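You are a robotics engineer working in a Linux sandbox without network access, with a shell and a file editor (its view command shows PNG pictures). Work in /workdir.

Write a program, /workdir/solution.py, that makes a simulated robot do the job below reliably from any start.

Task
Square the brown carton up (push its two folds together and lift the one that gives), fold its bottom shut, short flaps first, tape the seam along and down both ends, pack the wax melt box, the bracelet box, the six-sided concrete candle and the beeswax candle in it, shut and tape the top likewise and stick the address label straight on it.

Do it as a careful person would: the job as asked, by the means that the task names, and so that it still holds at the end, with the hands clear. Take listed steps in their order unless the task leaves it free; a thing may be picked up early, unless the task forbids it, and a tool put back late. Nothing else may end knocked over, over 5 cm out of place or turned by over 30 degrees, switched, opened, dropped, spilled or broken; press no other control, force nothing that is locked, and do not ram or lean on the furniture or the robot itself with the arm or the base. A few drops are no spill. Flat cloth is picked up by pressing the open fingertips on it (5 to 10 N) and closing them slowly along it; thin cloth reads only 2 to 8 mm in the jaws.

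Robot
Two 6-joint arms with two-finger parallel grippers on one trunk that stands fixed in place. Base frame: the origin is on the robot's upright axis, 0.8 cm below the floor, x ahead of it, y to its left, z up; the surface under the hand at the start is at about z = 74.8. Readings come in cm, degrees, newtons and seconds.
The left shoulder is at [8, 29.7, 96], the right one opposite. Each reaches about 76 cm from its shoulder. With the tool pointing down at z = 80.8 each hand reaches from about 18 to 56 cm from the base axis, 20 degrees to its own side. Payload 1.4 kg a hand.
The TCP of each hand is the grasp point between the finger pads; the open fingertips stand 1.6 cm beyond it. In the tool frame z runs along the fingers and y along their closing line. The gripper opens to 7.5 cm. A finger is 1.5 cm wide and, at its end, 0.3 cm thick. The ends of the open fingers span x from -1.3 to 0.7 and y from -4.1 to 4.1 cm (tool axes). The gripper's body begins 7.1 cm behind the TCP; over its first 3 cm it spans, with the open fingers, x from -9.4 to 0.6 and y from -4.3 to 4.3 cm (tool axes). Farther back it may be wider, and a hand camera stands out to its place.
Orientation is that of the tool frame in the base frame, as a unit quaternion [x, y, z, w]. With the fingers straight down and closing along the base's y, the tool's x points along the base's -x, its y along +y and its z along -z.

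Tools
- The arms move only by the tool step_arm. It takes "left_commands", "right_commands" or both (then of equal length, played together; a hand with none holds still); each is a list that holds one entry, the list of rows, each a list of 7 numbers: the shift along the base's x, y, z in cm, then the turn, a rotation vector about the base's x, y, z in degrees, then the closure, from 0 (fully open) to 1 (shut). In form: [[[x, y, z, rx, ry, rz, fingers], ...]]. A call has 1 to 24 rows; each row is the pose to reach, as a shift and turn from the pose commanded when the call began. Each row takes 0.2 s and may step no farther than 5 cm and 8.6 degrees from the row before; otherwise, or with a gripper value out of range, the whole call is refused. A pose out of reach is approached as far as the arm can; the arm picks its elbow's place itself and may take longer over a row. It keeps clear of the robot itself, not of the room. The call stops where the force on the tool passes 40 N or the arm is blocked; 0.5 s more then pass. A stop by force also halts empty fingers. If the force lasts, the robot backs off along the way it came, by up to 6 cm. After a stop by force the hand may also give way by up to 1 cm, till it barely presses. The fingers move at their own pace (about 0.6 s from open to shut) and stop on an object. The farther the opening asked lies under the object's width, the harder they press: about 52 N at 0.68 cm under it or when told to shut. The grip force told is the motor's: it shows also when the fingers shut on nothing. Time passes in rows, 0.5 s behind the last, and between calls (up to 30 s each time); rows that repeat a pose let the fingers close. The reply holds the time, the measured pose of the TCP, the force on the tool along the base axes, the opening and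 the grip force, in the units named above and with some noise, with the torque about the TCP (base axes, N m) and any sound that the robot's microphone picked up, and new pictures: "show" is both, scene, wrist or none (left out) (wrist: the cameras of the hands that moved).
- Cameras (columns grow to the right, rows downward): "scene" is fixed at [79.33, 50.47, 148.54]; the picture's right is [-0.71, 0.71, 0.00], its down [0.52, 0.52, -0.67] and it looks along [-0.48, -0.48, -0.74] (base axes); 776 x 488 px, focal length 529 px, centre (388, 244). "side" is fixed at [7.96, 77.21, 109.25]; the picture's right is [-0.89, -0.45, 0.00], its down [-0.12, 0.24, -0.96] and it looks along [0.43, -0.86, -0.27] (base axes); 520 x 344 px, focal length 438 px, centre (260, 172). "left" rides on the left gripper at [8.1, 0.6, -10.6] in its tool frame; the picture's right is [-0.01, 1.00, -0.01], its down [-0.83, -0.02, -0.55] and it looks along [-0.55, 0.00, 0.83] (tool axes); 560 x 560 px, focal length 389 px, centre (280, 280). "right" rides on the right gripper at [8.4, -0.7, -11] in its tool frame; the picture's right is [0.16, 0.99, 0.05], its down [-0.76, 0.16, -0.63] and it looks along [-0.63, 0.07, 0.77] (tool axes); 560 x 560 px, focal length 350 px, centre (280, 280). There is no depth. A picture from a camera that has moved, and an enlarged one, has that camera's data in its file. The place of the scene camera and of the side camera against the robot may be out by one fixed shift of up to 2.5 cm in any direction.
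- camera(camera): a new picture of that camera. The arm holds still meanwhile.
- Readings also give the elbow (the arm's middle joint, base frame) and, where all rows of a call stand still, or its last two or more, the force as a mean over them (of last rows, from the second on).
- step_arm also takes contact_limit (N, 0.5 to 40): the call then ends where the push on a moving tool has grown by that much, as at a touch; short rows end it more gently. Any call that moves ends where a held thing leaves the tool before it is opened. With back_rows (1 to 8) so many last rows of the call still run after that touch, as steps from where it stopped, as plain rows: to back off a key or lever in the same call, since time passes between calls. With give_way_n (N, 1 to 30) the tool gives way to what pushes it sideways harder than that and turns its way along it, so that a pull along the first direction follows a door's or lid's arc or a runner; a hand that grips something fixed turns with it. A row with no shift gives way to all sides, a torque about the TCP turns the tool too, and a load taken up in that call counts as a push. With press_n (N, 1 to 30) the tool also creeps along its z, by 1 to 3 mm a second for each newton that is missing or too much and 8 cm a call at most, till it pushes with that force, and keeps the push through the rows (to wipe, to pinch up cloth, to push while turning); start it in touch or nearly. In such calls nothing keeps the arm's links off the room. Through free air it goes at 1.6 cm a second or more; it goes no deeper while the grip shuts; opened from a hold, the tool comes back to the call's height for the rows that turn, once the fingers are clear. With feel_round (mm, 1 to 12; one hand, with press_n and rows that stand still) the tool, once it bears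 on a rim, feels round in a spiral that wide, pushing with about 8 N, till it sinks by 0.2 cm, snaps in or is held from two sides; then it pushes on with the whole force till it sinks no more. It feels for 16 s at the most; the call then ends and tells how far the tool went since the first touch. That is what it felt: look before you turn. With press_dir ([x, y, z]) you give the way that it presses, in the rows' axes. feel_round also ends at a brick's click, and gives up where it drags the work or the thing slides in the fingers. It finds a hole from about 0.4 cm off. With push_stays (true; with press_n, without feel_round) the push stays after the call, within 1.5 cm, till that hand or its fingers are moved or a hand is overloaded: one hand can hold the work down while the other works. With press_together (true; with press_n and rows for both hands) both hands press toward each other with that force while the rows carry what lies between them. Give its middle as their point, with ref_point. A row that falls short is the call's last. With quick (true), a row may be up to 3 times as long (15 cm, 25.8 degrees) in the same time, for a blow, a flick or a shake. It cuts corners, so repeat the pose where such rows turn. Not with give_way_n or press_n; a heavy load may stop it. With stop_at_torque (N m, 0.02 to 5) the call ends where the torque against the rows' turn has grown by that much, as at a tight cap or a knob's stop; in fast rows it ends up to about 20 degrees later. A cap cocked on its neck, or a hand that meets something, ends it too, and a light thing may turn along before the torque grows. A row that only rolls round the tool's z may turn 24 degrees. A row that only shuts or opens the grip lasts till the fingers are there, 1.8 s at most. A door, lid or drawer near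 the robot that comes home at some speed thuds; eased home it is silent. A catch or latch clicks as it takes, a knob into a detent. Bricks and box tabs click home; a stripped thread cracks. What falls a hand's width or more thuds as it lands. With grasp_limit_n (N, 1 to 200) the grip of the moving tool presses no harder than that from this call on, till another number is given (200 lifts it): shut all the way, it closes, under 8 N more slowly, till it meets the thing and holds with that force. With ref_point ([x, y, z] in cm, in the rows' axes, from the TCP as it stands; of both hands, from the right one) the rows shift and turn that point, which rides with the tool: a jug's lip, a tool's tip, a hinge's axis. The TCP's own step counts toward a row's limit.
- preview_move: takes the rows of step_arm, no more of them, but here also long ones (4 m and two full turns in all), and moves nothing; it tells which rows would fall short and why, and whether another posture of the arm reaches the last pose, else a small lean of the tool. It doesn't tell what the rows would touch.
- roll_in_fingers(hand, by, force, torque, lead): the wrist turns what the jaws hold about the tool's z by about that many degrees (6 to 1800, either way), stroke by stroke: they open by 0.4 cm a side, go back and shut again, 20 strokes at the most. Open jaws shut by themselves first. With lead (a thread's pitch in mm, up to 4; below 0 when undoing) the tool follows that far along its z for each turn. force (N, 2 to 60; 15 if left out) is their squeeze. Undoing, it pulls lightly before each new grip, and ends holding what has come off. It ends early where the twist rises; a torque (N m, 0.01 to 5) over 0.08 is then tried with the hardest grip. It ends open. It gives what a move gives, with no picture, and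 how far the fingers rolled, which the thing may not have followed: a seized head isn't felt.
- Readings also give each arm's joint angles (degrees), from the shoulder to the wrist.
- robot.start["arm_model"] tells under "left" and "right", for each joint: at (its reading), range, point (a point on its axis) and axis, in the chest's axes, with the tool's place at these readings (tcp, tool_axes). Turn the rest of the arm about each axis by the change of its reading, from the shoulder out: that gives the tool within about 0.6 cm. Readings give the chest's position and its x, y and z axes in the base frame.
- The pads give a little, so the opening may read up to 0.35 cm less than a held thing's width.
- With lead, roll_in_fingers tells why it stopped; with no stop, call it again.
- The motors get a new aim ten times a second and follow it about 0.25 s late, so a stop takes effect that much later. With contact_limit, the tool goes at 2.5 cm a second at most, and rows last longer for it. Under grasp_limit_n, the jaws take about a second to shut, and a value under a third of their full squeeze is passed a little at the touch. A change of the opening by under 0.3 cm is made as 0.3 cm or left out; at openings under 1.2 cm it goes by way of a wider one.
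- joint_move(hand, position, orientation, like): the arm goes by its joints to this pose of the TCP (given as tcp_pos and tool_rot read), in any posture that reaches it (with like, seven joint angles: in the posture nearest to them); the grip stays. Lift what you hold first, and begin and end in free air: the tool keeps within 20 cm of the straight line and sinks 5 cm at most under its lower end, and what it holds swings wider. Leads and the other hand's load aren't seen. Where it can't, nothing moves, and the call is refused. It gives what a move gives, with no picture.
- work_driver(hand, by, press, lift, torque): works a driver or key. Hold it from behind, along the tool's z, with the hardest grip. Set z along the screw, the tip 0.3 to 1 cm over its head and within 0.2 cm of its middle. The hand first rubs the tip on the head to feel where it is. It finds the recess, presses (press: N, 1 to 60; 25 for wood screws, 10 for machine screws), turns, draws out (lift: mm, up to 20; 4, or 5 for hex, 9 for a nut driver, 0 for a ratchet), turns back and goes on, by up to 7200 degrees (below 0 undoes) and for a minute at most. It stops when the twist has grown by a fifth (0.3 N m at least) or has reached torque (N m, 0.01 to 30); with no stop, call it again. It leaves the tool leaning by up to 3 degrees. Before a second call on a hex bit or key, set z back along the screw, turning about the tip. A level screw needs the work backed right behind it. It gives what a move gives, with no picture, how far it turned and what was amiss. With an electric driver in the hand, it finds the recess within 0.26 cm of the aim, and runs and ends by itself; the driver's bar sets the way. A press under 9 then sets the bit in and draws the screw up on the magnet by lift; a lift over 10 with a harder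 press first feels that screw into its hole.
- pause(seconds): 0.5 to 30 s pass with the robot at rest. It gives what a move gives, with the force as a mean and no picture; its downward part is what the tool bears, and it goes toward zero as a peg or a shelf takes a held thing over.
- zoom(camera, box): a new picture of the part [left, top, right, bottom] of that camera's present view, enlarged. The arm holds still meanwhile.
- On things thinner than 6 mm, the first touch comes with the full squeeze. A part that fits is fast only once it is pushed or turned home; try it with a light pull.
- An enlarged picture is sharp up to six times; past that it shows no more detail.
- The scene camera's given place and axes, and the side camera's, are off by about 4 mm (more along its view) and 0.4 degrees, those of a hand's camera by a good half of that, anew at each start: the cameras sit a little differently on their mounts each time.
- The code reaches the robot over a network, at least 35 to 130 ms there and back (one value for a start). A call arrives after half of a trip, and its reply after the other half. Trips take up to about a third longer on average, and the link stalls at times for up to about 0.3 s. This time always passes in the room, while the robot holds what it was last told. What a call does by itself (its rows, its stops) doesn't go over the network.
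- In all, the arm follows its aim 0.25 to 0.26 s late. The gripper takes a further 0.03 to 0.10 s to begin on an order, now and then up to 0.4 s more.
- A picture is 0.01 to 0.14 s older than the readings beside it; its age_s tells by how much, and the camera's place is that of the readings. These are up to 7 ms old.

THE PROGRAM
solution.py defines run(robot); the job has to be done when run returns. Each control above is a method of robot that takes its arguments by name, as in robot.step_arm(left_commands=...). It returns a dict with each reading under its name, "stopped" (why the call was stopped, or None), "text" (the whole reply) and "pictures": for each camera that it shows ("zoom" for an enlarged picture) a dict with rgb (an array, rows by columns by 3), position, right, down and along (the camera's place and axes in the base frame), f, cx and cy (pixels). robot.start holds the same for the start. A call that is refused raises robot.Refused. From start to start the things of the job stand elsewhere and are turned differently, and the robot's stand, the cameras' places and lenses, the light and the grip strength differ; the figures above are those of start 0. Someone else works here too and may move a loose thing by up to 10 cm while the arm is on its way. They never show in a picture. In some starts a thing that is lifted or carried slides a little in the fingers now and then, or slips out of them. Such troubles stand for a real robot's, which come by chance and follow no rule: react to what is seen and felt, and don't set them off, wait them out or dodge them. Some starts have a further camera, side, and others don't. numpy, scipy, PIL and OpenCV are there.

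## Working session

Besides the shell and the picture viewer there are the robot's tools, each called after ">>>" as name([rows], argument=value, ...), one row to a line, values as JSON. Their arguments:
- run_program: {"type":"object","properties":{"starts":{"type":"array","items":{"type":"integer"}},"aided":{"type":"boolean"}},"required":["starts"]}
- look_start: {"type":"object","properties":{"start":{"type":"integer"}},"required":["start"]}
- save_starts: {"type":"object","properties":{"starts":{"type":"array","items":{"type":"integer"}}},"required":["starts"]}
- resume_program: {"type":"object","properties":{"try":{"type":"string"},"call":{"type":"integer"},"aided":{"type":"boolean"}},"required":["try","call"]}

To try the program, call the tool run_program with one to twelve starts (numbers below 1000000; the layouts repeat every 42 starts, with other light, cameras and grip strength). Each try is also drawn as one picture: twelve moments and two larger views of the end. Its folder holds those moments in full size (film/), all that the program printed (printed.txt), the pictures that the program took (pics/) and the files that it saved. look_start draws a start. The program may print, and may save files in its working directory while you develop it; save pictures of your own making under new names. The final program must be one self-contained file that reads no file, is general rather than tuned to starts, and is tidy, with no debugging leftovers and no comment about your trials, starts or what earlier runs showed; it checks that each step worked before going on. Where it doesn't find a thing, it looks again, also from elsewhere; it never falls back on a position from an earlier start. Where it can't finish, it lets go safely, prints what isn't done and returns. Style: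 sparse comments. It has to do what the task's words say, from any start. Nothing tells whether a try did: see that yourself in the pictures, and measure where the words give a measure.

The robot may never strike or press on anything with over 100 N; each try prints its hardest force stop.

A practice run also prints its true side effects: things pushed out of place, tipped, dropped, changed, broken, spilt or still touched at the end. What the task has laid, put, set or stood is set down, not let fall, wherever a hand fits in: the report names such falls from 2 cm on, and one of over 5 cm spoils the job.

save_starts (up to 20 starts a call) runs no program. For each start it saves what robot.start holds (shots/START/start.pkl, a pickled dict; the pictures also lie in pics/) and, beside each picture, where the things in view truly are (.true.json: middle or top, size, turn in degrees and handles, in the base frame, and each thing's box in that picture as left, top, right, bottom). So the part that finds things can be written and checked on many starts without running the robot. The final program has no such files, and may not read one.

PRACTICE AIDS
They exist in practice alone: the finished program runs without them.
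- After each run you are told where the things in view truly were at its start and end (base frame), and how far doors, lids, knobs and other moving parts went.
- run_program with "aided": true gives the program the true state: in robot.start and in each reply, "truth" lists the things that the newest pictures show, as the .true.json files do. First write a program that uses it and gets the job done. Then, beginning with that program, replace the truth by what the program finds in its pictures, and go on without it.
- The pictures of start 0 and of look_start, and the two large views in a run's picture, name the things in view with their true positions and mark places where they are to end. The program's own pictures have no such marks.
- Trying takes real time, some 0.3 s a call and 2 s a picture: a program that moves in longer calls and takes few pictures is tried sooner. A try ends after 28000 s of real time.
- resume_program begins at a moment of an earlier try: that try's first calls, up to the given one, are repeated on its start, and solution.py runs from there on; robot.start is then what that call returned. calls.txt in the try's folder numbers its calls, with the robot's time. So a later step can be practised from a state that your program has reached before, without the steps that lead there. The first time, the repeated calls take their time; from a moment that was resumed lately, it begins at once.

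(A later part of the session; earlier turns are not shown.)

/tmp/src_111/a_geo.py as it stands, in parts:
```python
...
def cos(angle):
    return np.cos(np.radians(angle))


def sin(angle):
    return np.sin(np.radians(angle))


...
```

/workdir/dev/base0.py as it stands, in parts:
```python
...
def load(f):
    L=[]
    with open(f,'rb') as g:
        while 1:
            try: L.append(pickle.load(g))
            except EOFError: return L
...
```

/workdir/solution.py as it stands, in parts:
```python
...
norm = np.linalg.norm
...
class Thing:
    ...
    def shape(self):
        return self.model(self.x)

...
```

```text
start 224: the program ran to its end; ended at 1299 s after 625 calls; force stops 0; side effects: none; picture: runs/111_start224/film.png
truly, at the start (base frame, cm): brown carton middle [35.3, 4.8, 74.8], turned -86.0 degrees; wax melt box middle [58.3, 13.4, 75.8], turned -3.0 degrees; brown carton inside top [30.6, 4.4, 82.4], turned -86.0 degrees; bracelet box middle [45.9, 27.5, 76.0], turned 102.0 degrees; six-sided concrete candle middle [31.4, 29.8, 76.7], turned 82.0 degrees; beeswax candle middle [39.4, 43.0, 78.3], turned 68.0 degrees; address label middle [41.3, -48.3, 82.1], turned -92.0 degrees; brown carton back bottom flap middle [27.3, -10.8, 75.7], turned to 0.0 degrees (shut 90.0, open 0.0); brown carton right bottom flap middle [27.9, -13.8, 75.0], turned to -0.0 degrees (shut 90.0, open 0.0); brown carton front bottom flap middle [26.2, 4.1, 74.8], turned to 0.0 degrees (shut 90.0, open 0.0); brown carton back wall middle [36.4, -10.2, 75.7], turned to 178.0 degrees (shut 90.0, open 0.0); brown carton left bottom flap middle [26.4, 7.2, 75.4], turned to 0.0 degrees (shut 90.0, open 0.0); brown carton right wall middle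 [36.6, -13.2, 75.0], turned to 2.0 degrees (shut 90.0, open 0.0); brown carton left wall middle [35.1, 7.8, 75.4], turned to 2.0 degrees (shut 90.0, open 0.0); brown carton back top flap middle [45.5, -9.6, 75.7], turned to 0.0 degrees (shut 90.0, open 0.0); brown carton right top flap middle [45.3, -12.6, 75.0], turned to -0.0 degrees (shut 90.0, open 0.0)
truly, at the end (base frame, cm): brown carton middle [43.2, 5.5, 80.1], turned 33.0 degrees; wax melt box middle [53.0, 2.4, 76.5], turned -147.0 degrees; brown carton inside top [47.3, -0.9, 75.4], turned 33.0 degrees; bracelet box middle [52.8, 3.0, 79.2], turned -146.0 degrees; six-sided concrete candle middle [42.3, -6.4, 77.4], turned 12.0 degrees; beeswax candle middle [46.1, -0.7, 78.8], turned 106.0 degrees; address label middle [47.6, -4.2, 85.6], turned -56.0 degrees; label feeder middle [43.9, -48.4, 78.3], turned -92.0 degrees; red tape gun middle [47.7, -31.5, 77.5], turned -3.0 degrees; brown carton left wall middle [38.5, -6.6, 80.1], turned to 88.4 degrees (shut 90.0, open 0.0); brown carton left top flap middle [41.6, -4.5, 85.0], turned to 89.9 degrees (shut 90.0, open 0.0)
truly, parts that move: brown carton back bottom flap turns from 90 (shut) to 0 (open) degrees: 0 at the start, -12 to 90.6 on the way, 90 at the end; brown carton right bottom flap turns from 90 (shut) to 0 (open) degrees: -0 at the start, -0 to 153.6 on the way, 89.7 at the end; brown carton front bottom flap turns from 90 (shut) to 0 (open) degrees: 0 at the start, -1.5 to 90.5 on the way, 90 at the end; brown carton back wall turns from 90 (shut) to 0 (open) degrees: 178 at the start, 47.8 to 178 on the way, 91.6 at the end; brown carton left bottom flap turns from 90 (shut) to 0 (open) degrees: 0 at the start, 0 to 149.3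 on the way, 89.7 at the end; brown carton right wall turns from 90 (shut) to 0 (open) degrees: 2 at the start, 2 to 132.2 on the way, 88.4 at the end; brown carton left wall turns from 90 (shut) to 0 (open) degrees: 2 at the start, 2 to 132.2 on the way, 88.4 at the end; brown carton back top flap turns from 90 (shut) to 0 (open) degrees: 0 at the start, -1.9 to 90.3 on the way, 90.3 at the end
The carton is packed, taped and labelled.

start 225: the program ran to its end; ended at 1342 s after 660 calls; force stops 0; side effects: none; picture: runs/111_start225/film.png
truly, at the start (base frame, cm): brown carton middle [51.1, 15.2, 74.1], turned -73.0 degrees; wax melt box middle [33.6, 36.3, 75.4], turned -94.0 degrees; brown carton inside top [46.6, 13.8, 81.8], turned -73.0 degrees; bracelet box middle [51.5, 38.1, 75.6], turned 137.0 degrees; six-sided concrete candle middle [66.4, 19.9, 76.1], turned -38.0 degrees; beeswax candle middle [47.2, 49.0, 77.8], turned 78.0 degrees; address label middle [58.4, -37.7, 81.5], turned -79.0 degrees; brown carton back bottom flap middle [46.8, -1.8, 75.1], turned to 0.0 degrees (shut 90.0, open 0.0); brown carton right bottom flap middle [48.1, -4.6, 74.4], turned to -0.0 degrees (shut 90.0, open 0.0); brown carton front bottom flap middle [42.4, 12.5, 74.1], turned to 0.0 degrees (shut 90.0, open 0.0); brown carton left bottom flap middle [41.9, 15.5, 74.8], turned to 0.0 degrees (shut 90.0, open 0.0); brown carton back wall middle [55.6, 0.9, 75.1], turned to 178.0 degrees (shut 90.0, open 0.0); brown carton right wall middle [56.5, -2.0, 74.4], turned to 2.0 degrees (shut 90.0, open 0.0); brown carton left wall middle [50.2, 18.1, 74.8], turned to 2.0 degrees (shut 90.0, open 0.0); brown carton back top flap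 middle [64.3, 3.6, 75.1], turned to 0.0 degrees (shut 90.0, open 0.0); brown carton right top flap middle [64.8, 0.6, 74.4], turned to -0.0 degrees (shut 90.0, open 0.0)
truly, at the end (base frame, cm): brown carton middle [43.6, 5.8, 79.5], turned 35.0 degrees; wax melt box middle [52.8, 2.0, 76.1], turned 35.0 degrees; brown carton inside top [48.0, -0.5, 74.7], turned 35.0 degrees; bracelet box middle [52.5, 2.1, 79.0], turned 36.0 degrees; six-sided concrete candle middle [42.8, -6.1, 76.8], turned 4.0 degrees; beeswax candle middle [46.1, 0.0, 78.3], turned 29.0 degrees; address label middle [48.4, -4.4, 85.0], turned -54.0 degrees; label feeder middle [61.0, -37.3, 77.7], turned -79.0 degrees
truly, parts that move: brown carton back bottom flap turns from 90 (shut) to 0 (open) degrees: 0 at the start, -12.5 to 90.8 on the way, 90 at the end; brown carton right bottom flap turns from 90 (shut) to 0 (open) degrees: -0 at the start, -0.1 to 151.6 on the way, 89.7 at the end; brown carton front bottom flap turns from 90 (shut) to 0 (open) degrees: 0 at the start, -0.9 to 90.6 on the way, 90 at the end; brown carton left bottom flap turns from 90 (shut) to 0 (open) degrees: 0 at the start, 0 to 151.6 on the way, 89.7 at the end; brown carton back wall turns from 90 (shut) to 0 (open) degrees: 178 at the start, 45 to 178 on the way, 89.5 at the end; brown carton right wall turns from 90 (shut) to 0 (open) degrees: 2 at the start, 2 to 135 on the way, 90.5 at the end; brown carton left wall turns from 90 (shut) to 0 (open) degrees: 2 at the start, 2 to 135 on the way, 90.5 at the end; brown carton back top flap turns from 90 (shut) to 0 (open) degrees: 0 at the start, -1.2 to 90.3 on the way, 90.3 at the end
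The carton is packed, taped and labelled.

start 226: the program ran to its end; ended at 1370 s after 672 calls; force stops 0; side effects: none; picture: runs/111_start226/film.png
truly, at the start (base frame, cm): brown carton middle [41.2, 3.6, 74.6], turned -76.0 degrees; wax melt box middle [61.0, 28.3, 75.7], turned 59.0 degrees; brown carton inside top [36.6, 2.5, 82.3], turned -76.0 degrees; bracelet box middle [49.5, 22.1, 75.9], turned 44.0 degrees; six-sided concrete candle middle [64.8, 11.0, 76.6], turned -177.0 degrees; beeswax candle middle [49.9, 37.3, 78.3], turned 85.0 degrees; address label middle [68.3, -40.2, 81.9], turned -98.0 degrees; brown carton back bottom flap middle [35.8, -13.1, 75.5], turned to 0.0 degrees (shut 90.0, open 0.0); brown carton front bottom flap middle [32.3, 1.4, 74.6], turned to 0.0 degrees (shut 90.0, open 0.0); brown carton left bottom flap middle [32.0, 4.4, 75.3], turned to 0.0 degrees (shut 90.0, open 0.0); brown carton right bottom flap middle [36.9, -16.0, 74.9], turned to -0.0 degrees (shut 90.0, open 0.0); brown carton back wall middle [44.7, -11.0, 75.5], turned to 178.0 degrees (shut 90.0, open 0.0); brown carton left wall middle [40.5, 6.5, 75.3], turned to 2.0 degrees (shut 90.0, open 0.0); brown carton right wall middle [45.4, -13.9, 74.9], turned to 2.0 degrees (shut 90.0, open 0.0); brown carton back top flap middle [53.6, -8.8, 75.5], turned to 0.0 degrees (shut 90.0, open 0.0); brown carton front top flap middle [50.1, 5.7, 74.6], turned to 0.0 degrees (shut 90.0, open 0.0)
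truly, at the end (base frame, cm): brown carton middle [45.6, 5.7, 79.9], turned 32.0 degrees; wax melt box middle [55.2, 1.8, 76.4], turned -150.0 degrees; brown carton inside top [49.6, -0.8, 75.2], turned 32.0 degrees; bracelet box middle [55.3, 1.8, 79.3], turned -148.0 degrees; six-sided concrete candle middle [44.3, -5.5, 77.3], turned 61.0 degrees; beeswax candle middle [48.3, 0.0, 78.8], turned 104.0 degrees; address label middle [49.7, -4.3, 85.4], turned -59.0 degrees; red tape gun middle [46.0, -29.4, 77.3], turned -28.0 degrees; brown carton left wall middle [40.7, -6.4, 79.9], turned to 89.1 degrees (shut 90.0, open 0.0)
truly, parts that move: brown carton back bottom flap turns from 90 (shut) to 0 (open) degrees: 0 at the start, -12.3 to 90.7 on the way, 90 at the end; brown carton front bottom flap turns from 90 (shut) to 0 (open) degrees: 0 at the start, -1.5 to 90.6 on the way, 90 at the end; brown carton left bottom flap turns from 90 (shut) to 0 (open) degrees: 0 at the start, 0 to 150.2 on the way, 89.7 at the end; brown carton right bottom flap turns from 90 (shut) to 0 (open) degrees: -0 at the start, -0 to 151.7 on the way, 89.7 at the end; brown carton back wall turns from 90 (shut) to 0 (open) degrees: 178 at the start, 47.8 to 178 on the way, 90.9 at the end; brown carton left wall turns from 90 (shut) to 0 (open) degrees: 2 at the start, 2 to 132.2 on the way, 89.1 at the end; brown carton right wall turns from 90 (shut) to 0 (open) degrees: 2 at the start, 2 to 132.2 on the way, 89.1 at the end; brown carton back top flap turns from 90 (shut) to 0 (open) degrees: 0 at the start, -7.7 to 90.3 on the way, 90.3 at the end
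The carton is packed, taped and labelled.

start 227: the program ran to its end; ended at 1200 s after 615 calls; force stops 0; side effects: none; picture: runs/111_start227/film.png
truly, at the start (base frame, cm): wax melt box middle [60.9, 31.3, 75.0], turned -59.0 degrees; brown carton inside top [45.2, 12.8, 81.6], turned -130.0 degrees; bracelet box middle [60.8, 42.5, 75.2], turned -92.0 degrees; six-sided concrete candle middle [43.7, 32.2, 75.9], turned 10.0 degrees; beeswax candle middle [34.4, 29.3, 77.5], turned -95.0 degrees; address label middle [52.0, -44.2, 81.3], turned -102.0 degrees; brown carton right bottom flap middle [30.6, 1.5, 74.2], turned to -0.0 degrees (shut 90.0, open 0.0); brown carton back bottom flap middle [32.3, 4.0, 74.8], turned to 0.0 degrees (shut 90.0, open 0.0); brown carton right wall middle [37.4, -4.1, 74.2], turned to 2.0 degrees (shut 90.0, open 0.0); brown carton back wall middle [39.3, -1.8, 74.8], turned to 178.0 degrees (shut 90.0, open 0.0); brown carton right top flap middle [44.1, -9.7, 74.2], turned to -0.0 degrees (shut 90.0, open 0.0); brown carton back top flap middle [46.3, -7.6, 74.8], turned to 0.0 degrees (shut 90.0, open 0.0); brown carton front bottom flap middle [41.8, 15.6, 73.9], turned to 0.0 degrees (shut 90.0, open 0.0); brown carton left bottom flap middle [44.0, 17.7, 74.6], turned to 0.0 degrees (shut 90.0, open 0.0); brown carton left wall middle [50.8, 12.1, 74.6], turned to 2.0 degrees (shut 90.0, open 0.0); brown carton front top flap middle [55.9, 3.9, 73.9], turned to 0.0 degrees (shut 90.0, open 0.0)
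truly, at the end (base frame, cm): brown carton middle [43.4, 5.2, 79.2], turned 33.0 degrees; wax melt box middle [52.5, 1.5, 75.7], turned 36.0 degrees; brown carton inside top [47.5, -1.2, 74.5], turned 33.0 degrees; bracelet box middle [53.4, 2.0, 78.4], turned -147.0 degrees; six-sided concrete candle middle [42.4, -6.5, 76.6], turned -58.0 degrees; beeswax candle middle [45.8, -0.3, 77.8], turned -72.0 degrees; address label middle [48.1, -4.4, 84.7], turned -57.0 degrees; label feeder middle [54.5, -44.7, 77.5], turned -102.0 degrees; red tape gun middle [50.0, -24.2, 76.7], turned -16.0 degrees
truly, parts that move: brown carton right bottom flap turns from 90 (shut) to 0 (open) degrees: -0 at the start, -0 to 149 on the way, 89.7 at the end; brown carton back bottom flap turns from 90 (shut) to 0 (open) degrees: 0 at the start, -13.7 to 90.8 on the way, 90 at the end; brown carton right wall turns from 90 (shut) to 0 (open) degrees: 2 at the start, 2 to 133.8 on the way, 89.1 at the end; brown carton back wall turns from 90 (shut) to 0 (open) degrees: 178 at the start, 46.2 to 178 on the way, 90.9 at the end; brown carton right top flap turns from 90 (shut) to 0 (open) degrees: -0 at the start, -109.9 to 97.7 on the way, 90 at the end; brown carton back top flap turns from 90 (shut) to 0 (open) degrees: 0 at the start, -3.7 to 90.3 on the way, 90.3 at the end; brown carton front bottom flap turns from 90 (shut) to 0 (open) degrees: 0 at the start, 0 to 90.6 on the way, 90 at the end; brown carton left bottom flap turns from 90 (shut) to 0 (open) degrees: 0 at the start, 0 to 152.2 on the way, 89.7 at the end
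The carton is packed, taped and labelled.

start 228: the program ran to its end; ended at 1382 s after 679 calls; force stops 0; side effects: none; picture: runs/111_start228/film.png
truly, at the start (base frame, cm): brown carton middle [41.8, 3.8, 74.0], turned -73.0 degrees; wax melt box middle [59.7, 20.0, 75.0], turned 93.0 degrees; brown carton inside top [37.4, 2.4, 81.6], turned -73.0 degrees; bracelet box middle [57.0, 38.5, 75.2], turned -157.0 degrees; six-sided concrete candle middle [33.4, 20.9, 75.8], turned 20.0 degrees; beeswax candle middle [45.2, 27.0, 77.4], turned 145.0 degrees; address label middle [38.5, -47.2, 81.2], turned -84.0 degrees; brown carton back bottom flap middle [37.6, -13.2, 74.8], turned to 0.0 degrees (shut 90.0, open 0.0); brown carton right bottom flap middle [38.9, -16.0, 74.1], turned to -0.0 degrees (shut 90.0, open 0.0); brown carton front bottom flap middle [33.1, 1.1, 74.0], turned to 0.0 degrees (shut 90.0, open 0.0); brown carton back wall middle [46.3, -10.5, 74.8], turned to 178.0 degrees (shut 90.0, open 0.0); brown carton left bottom flap middle [32.6, 4.1, 74.6], turned to 0.0 degrees (shut 90.0, open 0.0); brown carton left wall middle [40.9, 6.7, 74.6], turned to 2.0 degrees (shut 90.0, open 0.0); brown carton back top flap middle [55.0, -7.8, 74.8], turned to 0.0 degrees (shut 90.0, open 0.0); brown carton front top flap middle [50.6, 6.6, 74.0], turned to 0.0 degrees (shut 90.0, open 0.0); red tape gun middle [52.0, -26.6, 76.6], turned -45.0 degrees
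truly, at the end (base frame, cm): brown carton middle [44.5, 5.0, 79.2], turned 32.0 degrees; wax melt box middle [54.5, 0.9, 75.7], turned -148.0 degrees; brown carton inside top [48.6, -1.5, 74.5], turned 32.0 degrees; bracelet box middle [54.5, 1.1, 78.6], turned 30.0 degrees; six-sided concrete candle middle [43.2, -6.7, 76.5], turned -49.0 degrees; beeswax candle middle [47.0, -0.8, 77.9], turned 171.0 degrees; address label middle [48.5, -4.8, 84.7], turned -56.0 degrees; label feeder middle [41.1, -46.9, 77.4], turned -84.0 degrees; red tape gun middle [52.0, -27.1, 76.6], turned -34.0 degrees; brown carton left wall middle [39.7, -7.2, 79.2], turned to 89.2 degrees (shut 90.0, open 0.0); brown carton left top flap middle [42.9, -5.1, 84.1], turned to 90.0 degrees (shut 90.0, open 0.0)
truly, parts that move: brown carton back bottom flap turns from 90 (shut) to 0 (open) degrees: 0 at the start, -12.4 to 90.7 on the way, 90 at the end; brown carton right bottom flap turns from 90 (shut) to 0 (open) degrees: -0 at the start, -0 to 151.7 on the way, 89.7 at the end; brown carton front bottom flap turns from 90 (shut) to 0 (open) degrees: 0 at the start, -0.8 to 90.6 on the way, 90 at the end; brown carton back wall turns from 90 (shut) to 0 (open) degrees: 178 at the start, 45 to 178 on the way, 90.8 at the end; brown carton left bottom flap turns from 90 (shut) to 0 (open) degrees: 0 at the start, 0 to 151.2 on the way, 89.7 at the end; brown carton left wall turns from 90 (shut) to 0 (open) degrees: 2 at the start, 2 to 135 on the way, 89.2 at the end; brown carton back top flap turns from 90 (shut) to 0 (open) degrees: 0 at the start, -6.5 to 90.3 on the way, 90.3 at the end; brown carton front top flap turns from 90 (shut) to 0 (open) degrees: 0 at the start,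 -2.3 to 90.3 on the way, 90.2 at the end
The carton is packed, taped and labelled.
```

```bash
cd /workdir && cat dev/ends.py; ls runs/111_start217 runs/111_start217/film; ls runs/111_start217/pics | wc -l; head -5 runs/111_start217/calls.txt; cmp solution.py /tmp/final_111.py && echo same
```

```text
"""ends.py RUN START... : the program's pictures after each tape pass, and at the end (final builds)"""
import sys,glob,re,cv2,numpy as np
def bright(im):
    g=np.log(.5)/np.log(np.clip(im.mean()/255,.1,.5)); return (255*(im/255.)**g).astype(np.uint8)
rows=[];H=230
for s in sys.argv[2:]:
    d=f'/workdir/runs/{sys.argv[1]}_start{s}'; C=[l.split()[-1] for l in open(d+'/calls.txt') if re.match(r'\d+ ',l)]
    P=sorted(glob.glob(d+'/pics/*.png')+glob.glob(d+'/pics/*.jpg')); P=[p for p in P if not p.split('/')[-1].startswith('000')]
    idx=[i for i,c in enumerate(C) if c in('camera','zoom')]
    t=''.join({'step_arm':'s','camera':'c','zoom':'z'}.get(c,'o') for c in C); passes=[m for m in re.finditer(r's{31,}cz[so]+c[so]+cz',t)]
    print(s,len(P),len(idx),'tape passes at',[m.start() for m in passes])
    ends=[m.end() for m in passes]; ends=[e for e,f in zip(ends,ends[1:]+[9999]) if f-e>150]
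    row=[]
    for e in ends[:2]:
        k=idx.index(e-1)
        for p in P[k-2:k+1]:
            im=cv2.imread(p); h,w=im.shape[:2]; r=int(h*(.36 if w==h else .45)); im=cv2.resize(bright(im[h//2-r-(30 if w==h else 0):h//2+r-(30 if w==h else 0),w//2-r:w//2+r]),(H,H),interpolation=cv2.INTER_AREA); row.append(im)
    row+=[np.zeros((H,H,3),np.uint8)]*(6-len(row)); row=np.hstack(row); cv2.putText(row,'#'+s,(3,16),0,.55,(0,255,255),2); rows.append(row)
cv2.imwrite('/tmp/o.png',np.vstack(rows))
runs/111_start217:
calls.txt
film
film.png
pics
printed.txt
solution.py

runs/111_start217/film:
00_0s.png
01_49s.png
02_108s.png
03_152s.png
04_210s.png
05_297s.png
06_423s.png
07_589s.png
08_811s.png
09_950s.png
10_1115s.png
11_1289s.png
380
1 1.9 s step_arm
2 3.6 s step_arm
3 3.7 s camera
4 8.5 s step_arm
5 8.5 s camera
same
```

View /workdir/runs/111_start228/film.png

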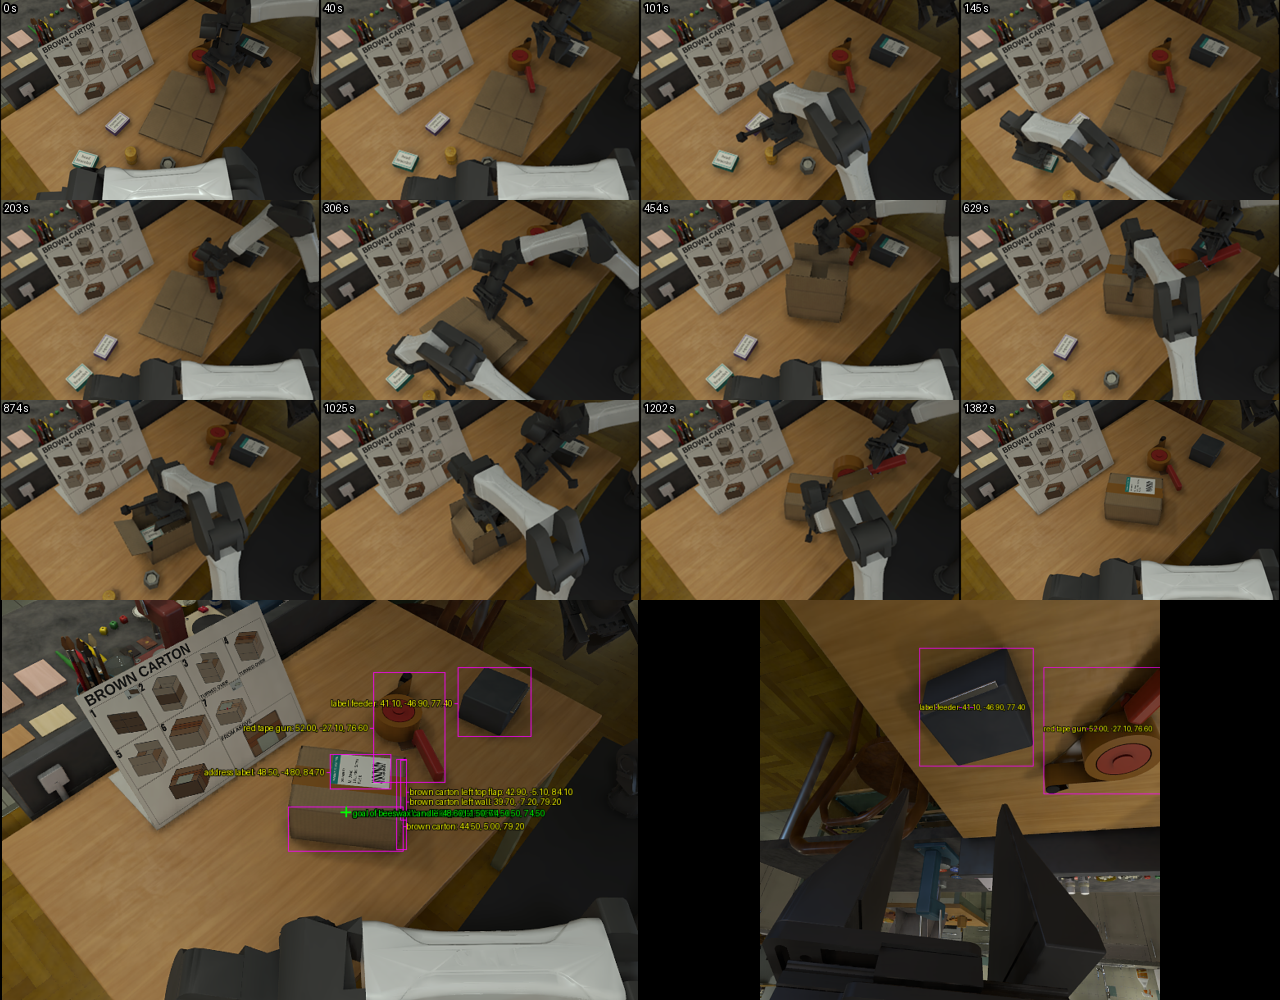

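```bash
cd /workdir && sed -i 's/s{31,}cz/s{20,}cz/' dev/ends.py && python3 dev/ends.py 111 217 218 219 220 && cp /tmp/o.png /tmp/o1.png && python3 dev/ends.py 111 221 222 223 224 && cp /tmp/o.png /tmp/o2.png && python3 dev/ends.py 111 225 226 227 228 && cp /tmp/o.png /tmp/o3.png
```

```text
217 186 186 tape passes at [261, 545]
218 174 174 tape passes at [239, 518]
219 177 177 tape passes at [229, 514]
220 187 187 tape passes at [254, 548]
221 179 179 tape passes at [254, 528]
222 173 173 tape passes at [244, 518]
223 178 178 tape passes at [239, 525]
224 178 178 tape passes at [238, 528]
225 186 186 tape passes at [273, 556]
226 198 198 tape passes at [244, 580]
227 179 179 tape passes at [241, 515]
228 197 197 tape passes at [288, 585]
```

View /tmp/o1.png

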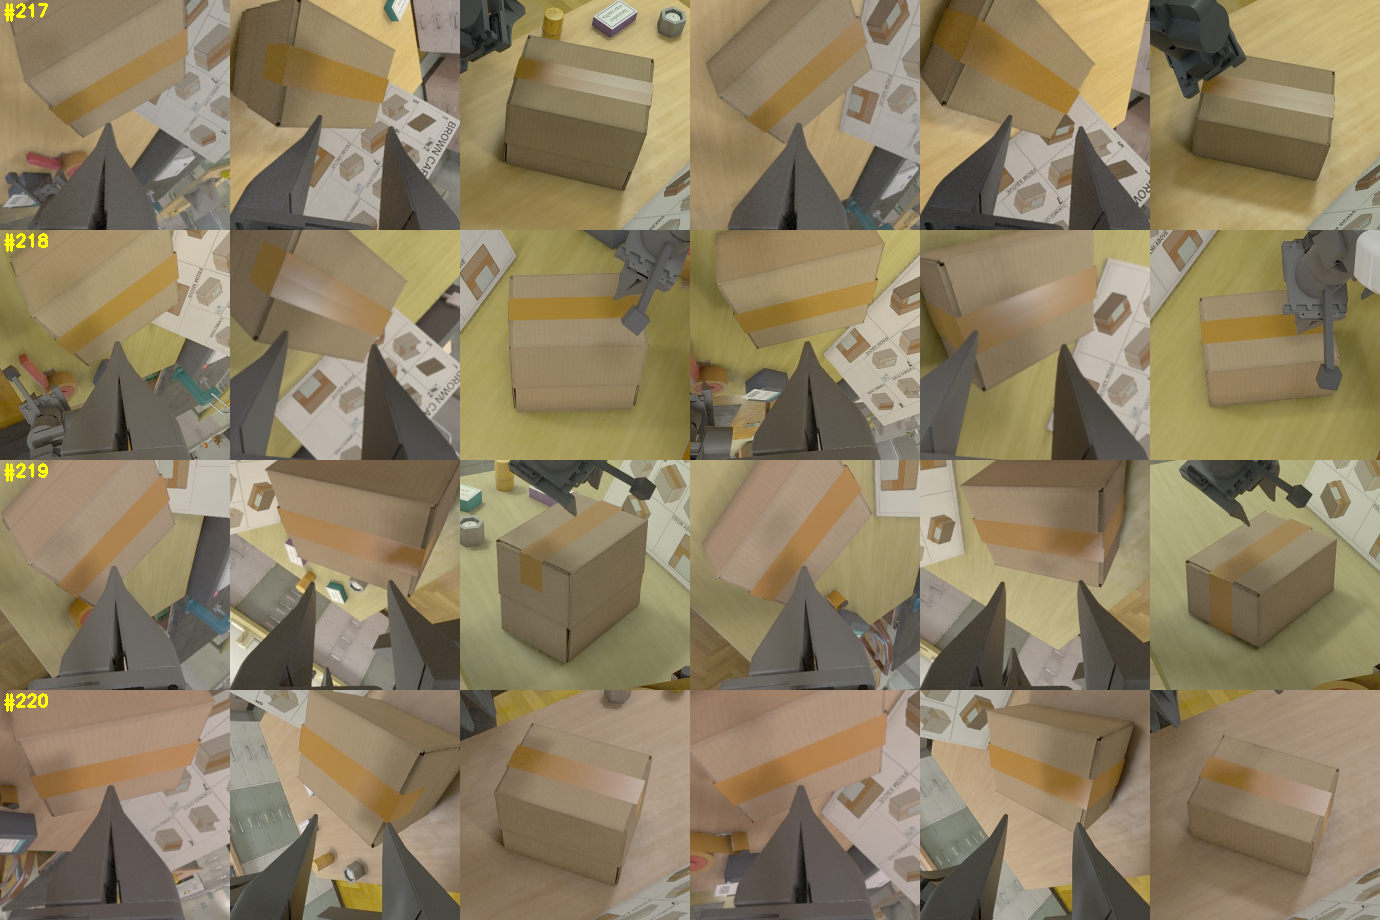

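View /tmp/o2.png

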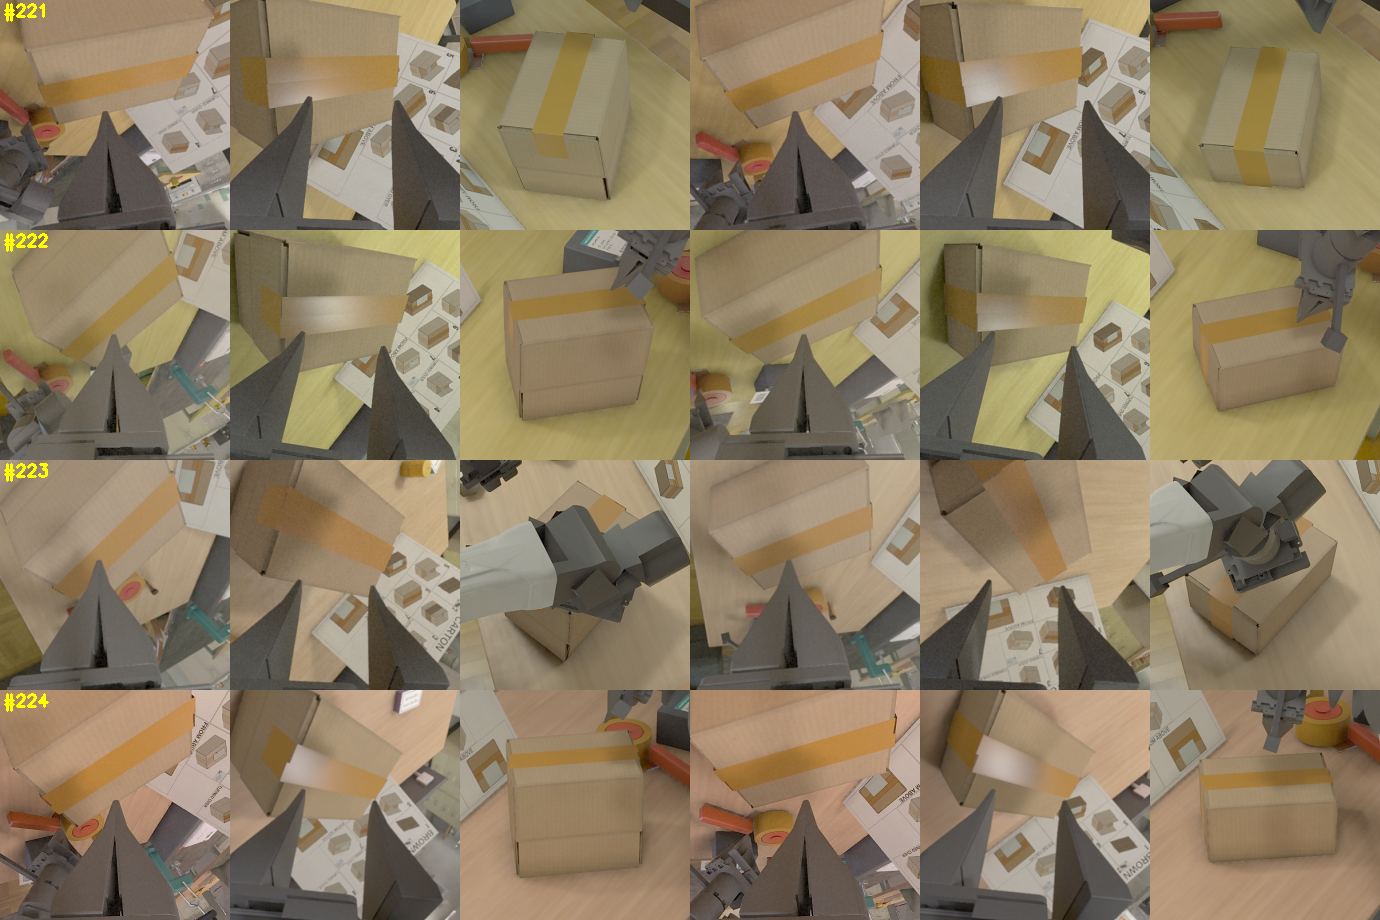

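View /tmp/o3.png

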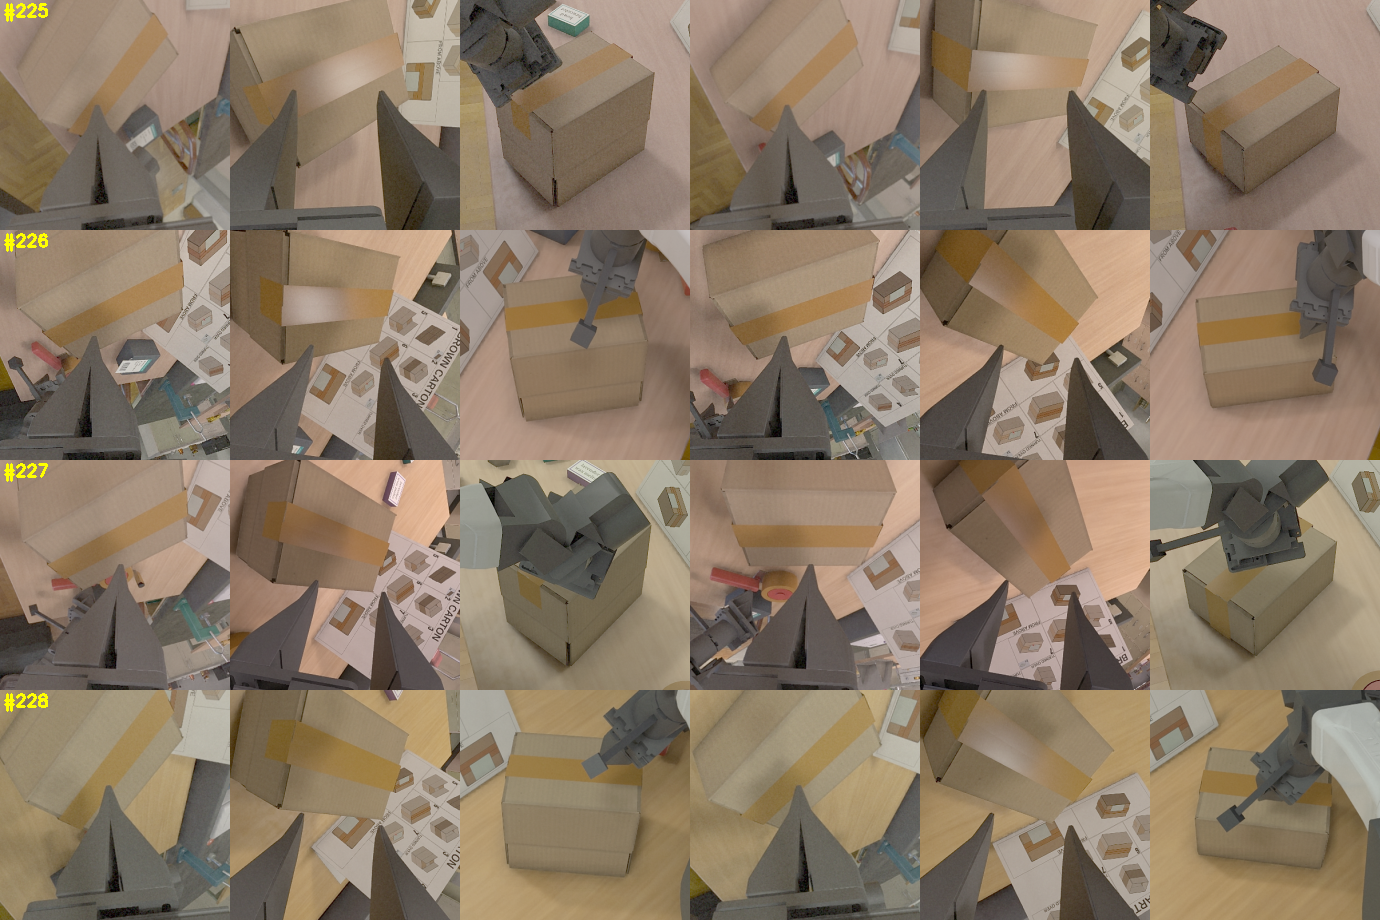

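```bash
cd /workdir && ls runs/111_start219/pics | tail -8 && cat $(ls runs/111_start219/pics/*.json | tail -1); echo; grep -n "^LENGTH\|^BOARD\|^WIDTH\|^HALF\|^L, \|^[A-Z, ]* = .*2[0-9]\.\?[0-9]*, 1[0-9]" solution.py | head; grep -n "def tape\b" -A45 solution.py; grep -n "def check_tape\|def taped\|def inspect" -A32 solution.py | head -80
```

```text
661_zoom.json
661_zoom.png
663_right.json
663_right.png
669_right.json
669_right.png
670_zoom.json
670_zoom.png
{"position": [15.55, -112.02, 161.66], "right": [0.958, -0.2869, 0.0], "down": [-0.1633, -0.5454, -0.8221], "along": [0.2358, 0.7875, -0.5693], "f": 1433.1, "cx": 292.9, "cy": 40.9, "age_s": 0.083}
421:LONG, SHORT, TALL, FLAP, BOARD = 21., 15., 10.6, 7.5, .35
647:    BODY = [cuboid(-20, 16.3, -42, 42, 60, 89.3), column(-3, 0, 6, 89, 170, 6)]
2047:    def tape(self):
2048-        if not self.tape_has_run():
2049-            self.run_tape()
2050-        if not self.tape_has_run():
2051-            raise Failed('the tape did not run off in one piece')
2052-        if not self.seam_is_covered():
2053-            raise Failed('the tape does not cover the seam')
2054-
2055-    def prepare_to_tape_again(self):
2056-        if not (self.stretches and self.seam_is_covered()):
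2057-            self.watch(*self.rig.arms)
2058-            self.fold_long_flaps()
2059-        elif self.tape_has_run():
2060-            return
2061-        else:
2062-            self.seat = self.carton.x
2063-            self.go(self.left, self.seat, push_left_flap(rim_height(self.seat), -2.4, 2, roll=28))
2064-        self.take_gun()
2065-
2066-    def put_gun_back(self):
2067-        """As near to where it lay at first as the carton allows."""
2068-        def distance(sites):
2069-            return norm(wrap(sites - self.gun_home) / vec(3, 3, 1, 20), axis=-1)
2070-
2071-        self.rig.stand_by(self.left)
2072-        if distance(self.gun.x[:4]) > 1:
2073-            sites = self.gun_home + np.stack(grid(range(-12, 13), range(-20, 5), [0], range(-30, 31, 10)), -1)
2074-            room = self.room_for(self.gun, sites, dots(self.neighbours(self.gun)) * (X + Y))
2075-            self.shift(self.gun, sites, np.sqrt(distance(sites)) + 3 * lack(room, 1.5))
2076-        self.rig.stand_by(self.right)
2077-
2078-    def side_grip(self, arm, stages):
2079-        """The closed fingers against a long wall. Only their very ends have grip, so they lean but little."""
2080-        azimuth, dip, roll = grid(range(-44, 45, 4), range(0, 25, 4), range(0, 360, 20))
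2081-        z = toward(azimuth - 90 * arm.side) * cos(dip)[:, None] - np.outer(sin(dip), Z)
2082-        R = frame(z, np.cross(z, Z)) @ spin(roll)
2083-
2084-        def aims(R):
2085-            return [seen_from_base(site, Aim(vec(x, arm.side * (SHORT / 2 + BOARD + out), height),
2086-                                             R @ spin(twist - arm.side * pitch), 1, -arm.side * push * Y))
2087-                    for site, x, height, twist, pitch, out, push in stages]
2088-
2089-        lean = norm(arm.side * R[:, 1, :2] + (.05, 0), axis=1)
2090-        best, _ = self.rig.choose({arm: postures(arm, np.zeros(4), aims(R))}, 15 * np.maximum(lean, .12) ** 2, 2,
2091-                                     opening=0, shape=self.obstacles(self.carton), alone=True)
2092-        return aims(R[best])
```

```bash
cd /workdir && python3 - <<'E'
import numpy as np
D={217:((46.8,-2.1),35,[(52.2,.5),(52.2,.6),(41.5,-7.5),(45.2,-1.4)],(47.2,-5.5),-55),
218:((48.1,-.7),35,[(53.1,3.2),(53,3.3),(43.3,-5.9),(46.7,.1)],(48.4,-3.7),-54),
219:((48.6,-.5),34,[(53.8,2.4),(54,2.5),(43.5,-5.9),(46.6,.2)],(48.4,-3.7),-55),
220:((47.7,-.3),33,[(53.2,1.8),(52.9,1.7),(42.9,-5.4),(45.8,.3)],(47.7,-3.9),-56),
221:((49.5,-.5),35,[(54.5,3.2),(54.6,3.3),(44.4,-5.9),(47.6,.4)],(49.8,-4),-53),
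222:((47.6,.4),38,[(52,4.1),(52.2,4.4),(42.7,-5.4),(45.9,1.2)],(48.3,-2.7),-51),
223:((48.3,-.7),34,[(53.9,1.9),(54.1,2.1),(43.4,-5.8),(46.5,-.1)],(48.6,-4.4),-56),
224:((47.3,-.9),33,[(53,2.4),(52.8,3),(42.3,-6.4),(46.1,-.7)],(47.6,-4.2),-56),
225:((48,-.5),35,[(52.8,2),(52.5,2.1),(42.8,-6.1),(46.1,0)],(48.4,-4.4),-54),
226:((49.6,-.8),32,[(55.2,1.8),(55.3,1.8),(44.3,-5.5),(48.3,0)],(49.7,-4.3),-59),
227:((47.5,-1.2),33,[(52.5,1.5),(53.4,2),(42.4,-6.5),(45.8,-.3)],(48.1,-4.4),-57),
228:((48.6,-1.5),32,[(54.5,.9),(54.5,1.1),(43.2,-6.7),(47,-.8)],(48.5,-4.8),-56)}
for s,(c,y,G,l,ly) in D.items():
    a=np.radians(y);R=np.array([[np.cos(a),np.sin(a)],[-np.sin(a),np.cos(a)]])
    print(s,'goods',[tuple(np.round(R@(np.array(g)-c),1).tolist()) for g in G],'label',np.round(R@(np.array(l)-c),1),'skew',ly-y+90)
E
```

```text
217 goods [(5.9, -1.0), (6.0, -0.9), (-7.4, -1.4), (-0.9, 1.5)] label [-1.6 -3. ] skew 0
218 goods [(6.3, 0.3), (6.3, 0.5), (-6.9, -1.5), (-0.7, 1.5)] label [-1.5 -2.6] skew 1
219 goods [(5.9, -0.5), (6.2, -0.5), (-7.2, -1.6), (-1.3, 1.7)] label [-2.  -2.5] skew 1
220 goods [(5.8, -1.2), (5.5, -1.2), (-6.8, -1.7), (-1.3, 1.5)] label [-2. -3.] skew 1
221 goods [(6.2, 0.2), (6.4, 0.2), (-7.3, -1.5), (-1.0, 1.8)] label [-1.8 -3. ] skew 2
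222 goods [(5.7, 0.2), (6.1, 0.3), (-7.4, -1.6), (-0.8, 1.7)] label [-1.4 -2.9] skew 1
223 goods [(6.1, -1.0), (6.4, -0.9), (-6.9, -1.5), (-1.2, 1.5)] label [-1.8 -3.2] skew 0
224 goods [(6.6, -0.3), (6.7, 0.3), (-7.2, -1.9), (-0.9, 0.8)] label [-1.5 -2.9] skew 1
225 goods [(5.4, -0.7), (5.2, -0.5), (-7.5, -1.6), (-1.3, 1.5)] label [-1.9 -3.4] skew 1
226 goods [(6.1, -0.8), (6.2, -0.8), (-7.0, -1.2), (-0.7, 1.4)] label [-1.8 -3. ] skew -1
227 goods [(5.7, -0.5), (6.7, -0.5), (-7.2, -1.7), (-0.9, 1.7)] label [-1.2 -3. ] skew 0
228 goods [(6.3, -1.1), (6.4, -0.9), (-7.3, -1.5), (-1.0, 1.4)] label [-1.8 -2.7] skew 2
```

```bash
cd /workdir && cat > dev/far.py <<'E'
import glob,json,cv2,numpy as np
D={217:(46.8,-2.1,74.3,35),218:(48.1,-.7,75.6,35),219:(48.6,-.5,75.5,34),220:(47.7,-.3,74,33),221:(49.5,-.5,75.7,35),222:(47.6,.4,74.8,38),
223:(48.3,-.7,74.9,34),224:(47.3,-.9,75.4,33),225:(48,-.5,74.7,35),226:(49.6,-.8,75.2,32),227:(47.5,-1.2,74.5,33),228:(48.6,-1.5,74.5,32)}
T=[]
for s,(x,y,z,a) in D.items():
    n=np.array([np.cos(np.radians(a)),np.sin(np.radians(a)),0]); c=np.array([x,y,z+4.7])+10.85*n
    best=None
    for j in sorted(glob.glob(f'runs/111_start{s}/pics/*.json'))[-32:]:
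        k=json.load(open(j)); d=np.array(k['position'])-c; f=d@n/np.linalg.norm(d)
        w=-d@k['along']; u=k['cx']+k['f']*(-d@k['right'])/w; v=k['cy']+k['f']*(-d@k['down'])/w
        im=cv2.imread(j[:-4]+'png')
        if w>0 and 0<u<im.shape[1] and 0<v<im.shape[0] and (best is None or f>=best[0]-1e-3): best=(f,j,u,v,k['f']/w,im)
    f,j,u,v,sc,im=best; print(s,j.split('/')[-1],'grazing deg',round(np.degrees(np.arcsin(f))))
    m=320/(28*sc); t=cv2.warpAffine(im,np.array([[m,0,160-m*u],[0,m,160-m*v]]),(320,320),flags=cv2.INTER_CUBIC)
    t=(255*(t/255.)**.65).astype(np.uint8); cv2.putText(t,f'#{s}',(3,16),0,.55,(0,255,255),2); T.append(t)
cv2.imwrite('/tmp/o4.png',np.vstack([np.hstack(T[i:i+4]) for i in (0,4,8)]))
E
python3 dev/far.py; grep -n "def tape_has_run" -A14 solution.py; grep -n "def seam_is_covered" -A16 solution.py
```

```text
217 682_zoom.json grazing deg -6
218 660_zoom.json grazing deg -1
219 633_left.json grazing deg 0
220 672_zoom.json grazing deg 3
221 652_zoom.json grazing deg 29
222 664_zoom.json grazing deg 10
223 609_left.json grazing deg -15
224 676_zoom.json grazing deg 1
225 672_left.json grazing deg -1
226 705_zoom.json grazing deg -4
227 630_left.json grazing deg -10
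228 731_zoom.json grazing deg -9
2031:    def tape_has_run(self):
2032-        return sum(self.stretches) == 3
2033-
2034-    def seam_is_covered(self):
2035-        carton, self.taped = self.carton, True
2036-        carton.x[LEFT_FLAP:FAR_FLAP + 1] = 90
2037-        top = rim_height(carton.x) + BOARD
2038-        strip = partial(upright, [cuboid(-LONG / 2 - BOARD, LONG / 2 + BOARD, -2.4, 2.4, top, top + .01)])
2039-        with suppress(Failed):
2040-            views = self.watch(*self.rig.arms)
2041-            found = fit(strip, carton.x[:4], (1, 1, 0, 3), views)
2042-            if found.evidence > .35 and norm(found.x[:3] - carton.x[:3]) < 1.8:
2043-                return True
2044-        self.taped = False
2045-        return False
2034:    def seam_is_covered(self):
2035-        carton, self.taped = self.carton, True
2036-        carton.x[LEFT_FLAP:FAR_FLAP + 1] = 90
2037-        top = rim_height(carton.x) + BOARD
2038-        strip = partial(upright, [cuboid(-LONG / 2 - BOARD, LONG / 2 + BOARD, -2.4, 2.4, top, top + .01)])
2039-        with suppress(Failed):
2040-            views = self.watch(*self.rig.arms)
2041-            found = fit(strip, carton.x[:4], (1, 1, 0, 3), views)
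2042-            if found.evidence > .35 and norm(found.x[:3] - carton.x[:3]) < 1.8:
2043-                return True
2044-        self.taped = False
2045-        return False
2046-
2047-    def tape(self):
2048-        if not self.tape_has_run():
2049-            self.run_tape()
2050-        if not self.tape_has_run():
```

View /tmp/o4.png

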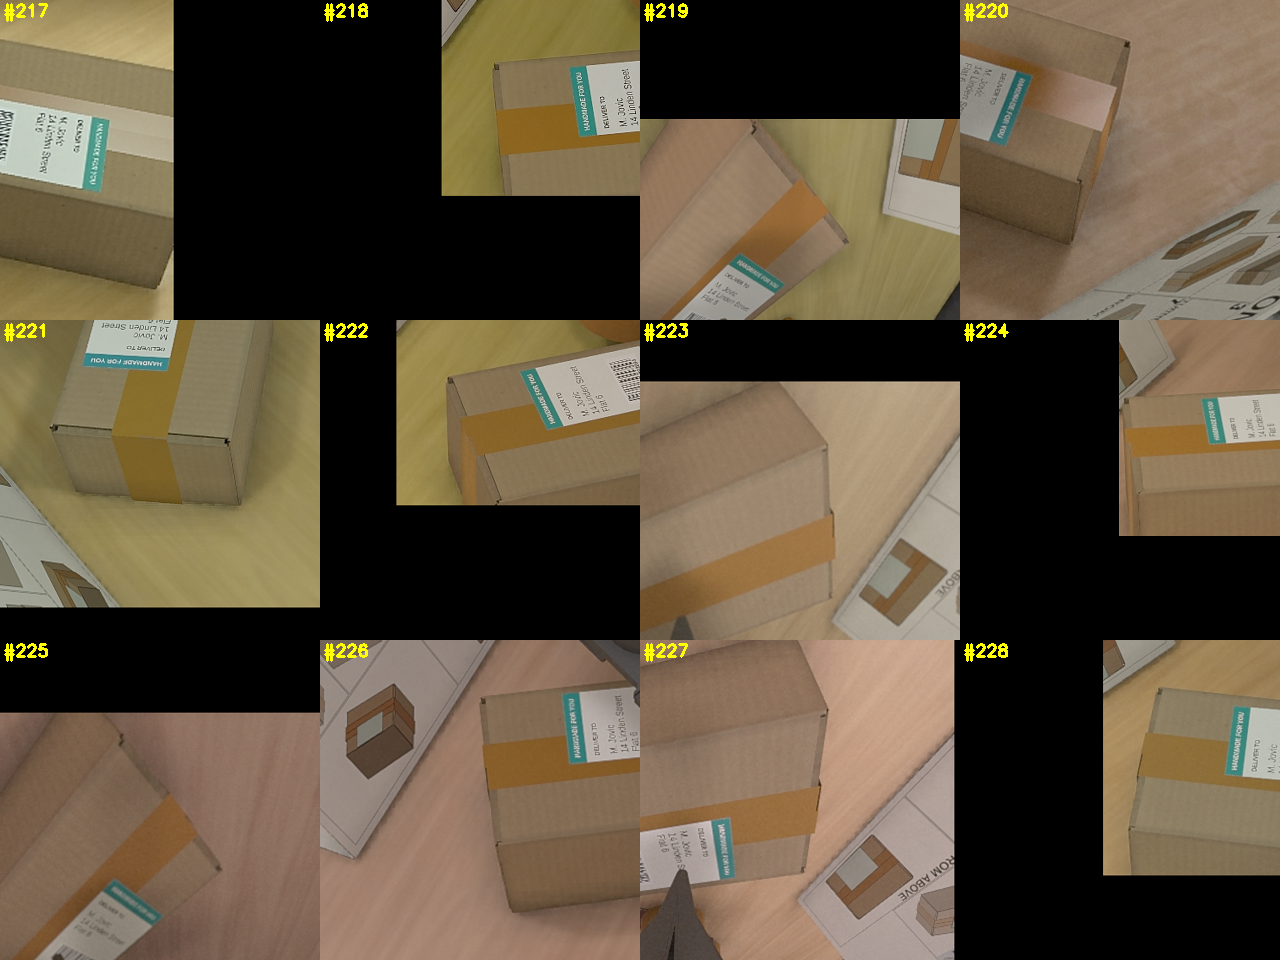

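```bash
cd /workdir && cmp solution.py runs/111_start228/solution.py && echo "solution.py is the file that was run"; cat runs/111_start*/printed.txt | sort | uniq -c
```

```text
solution.py is the file that was run
     12 The carton is packed, taped and labelled.
```

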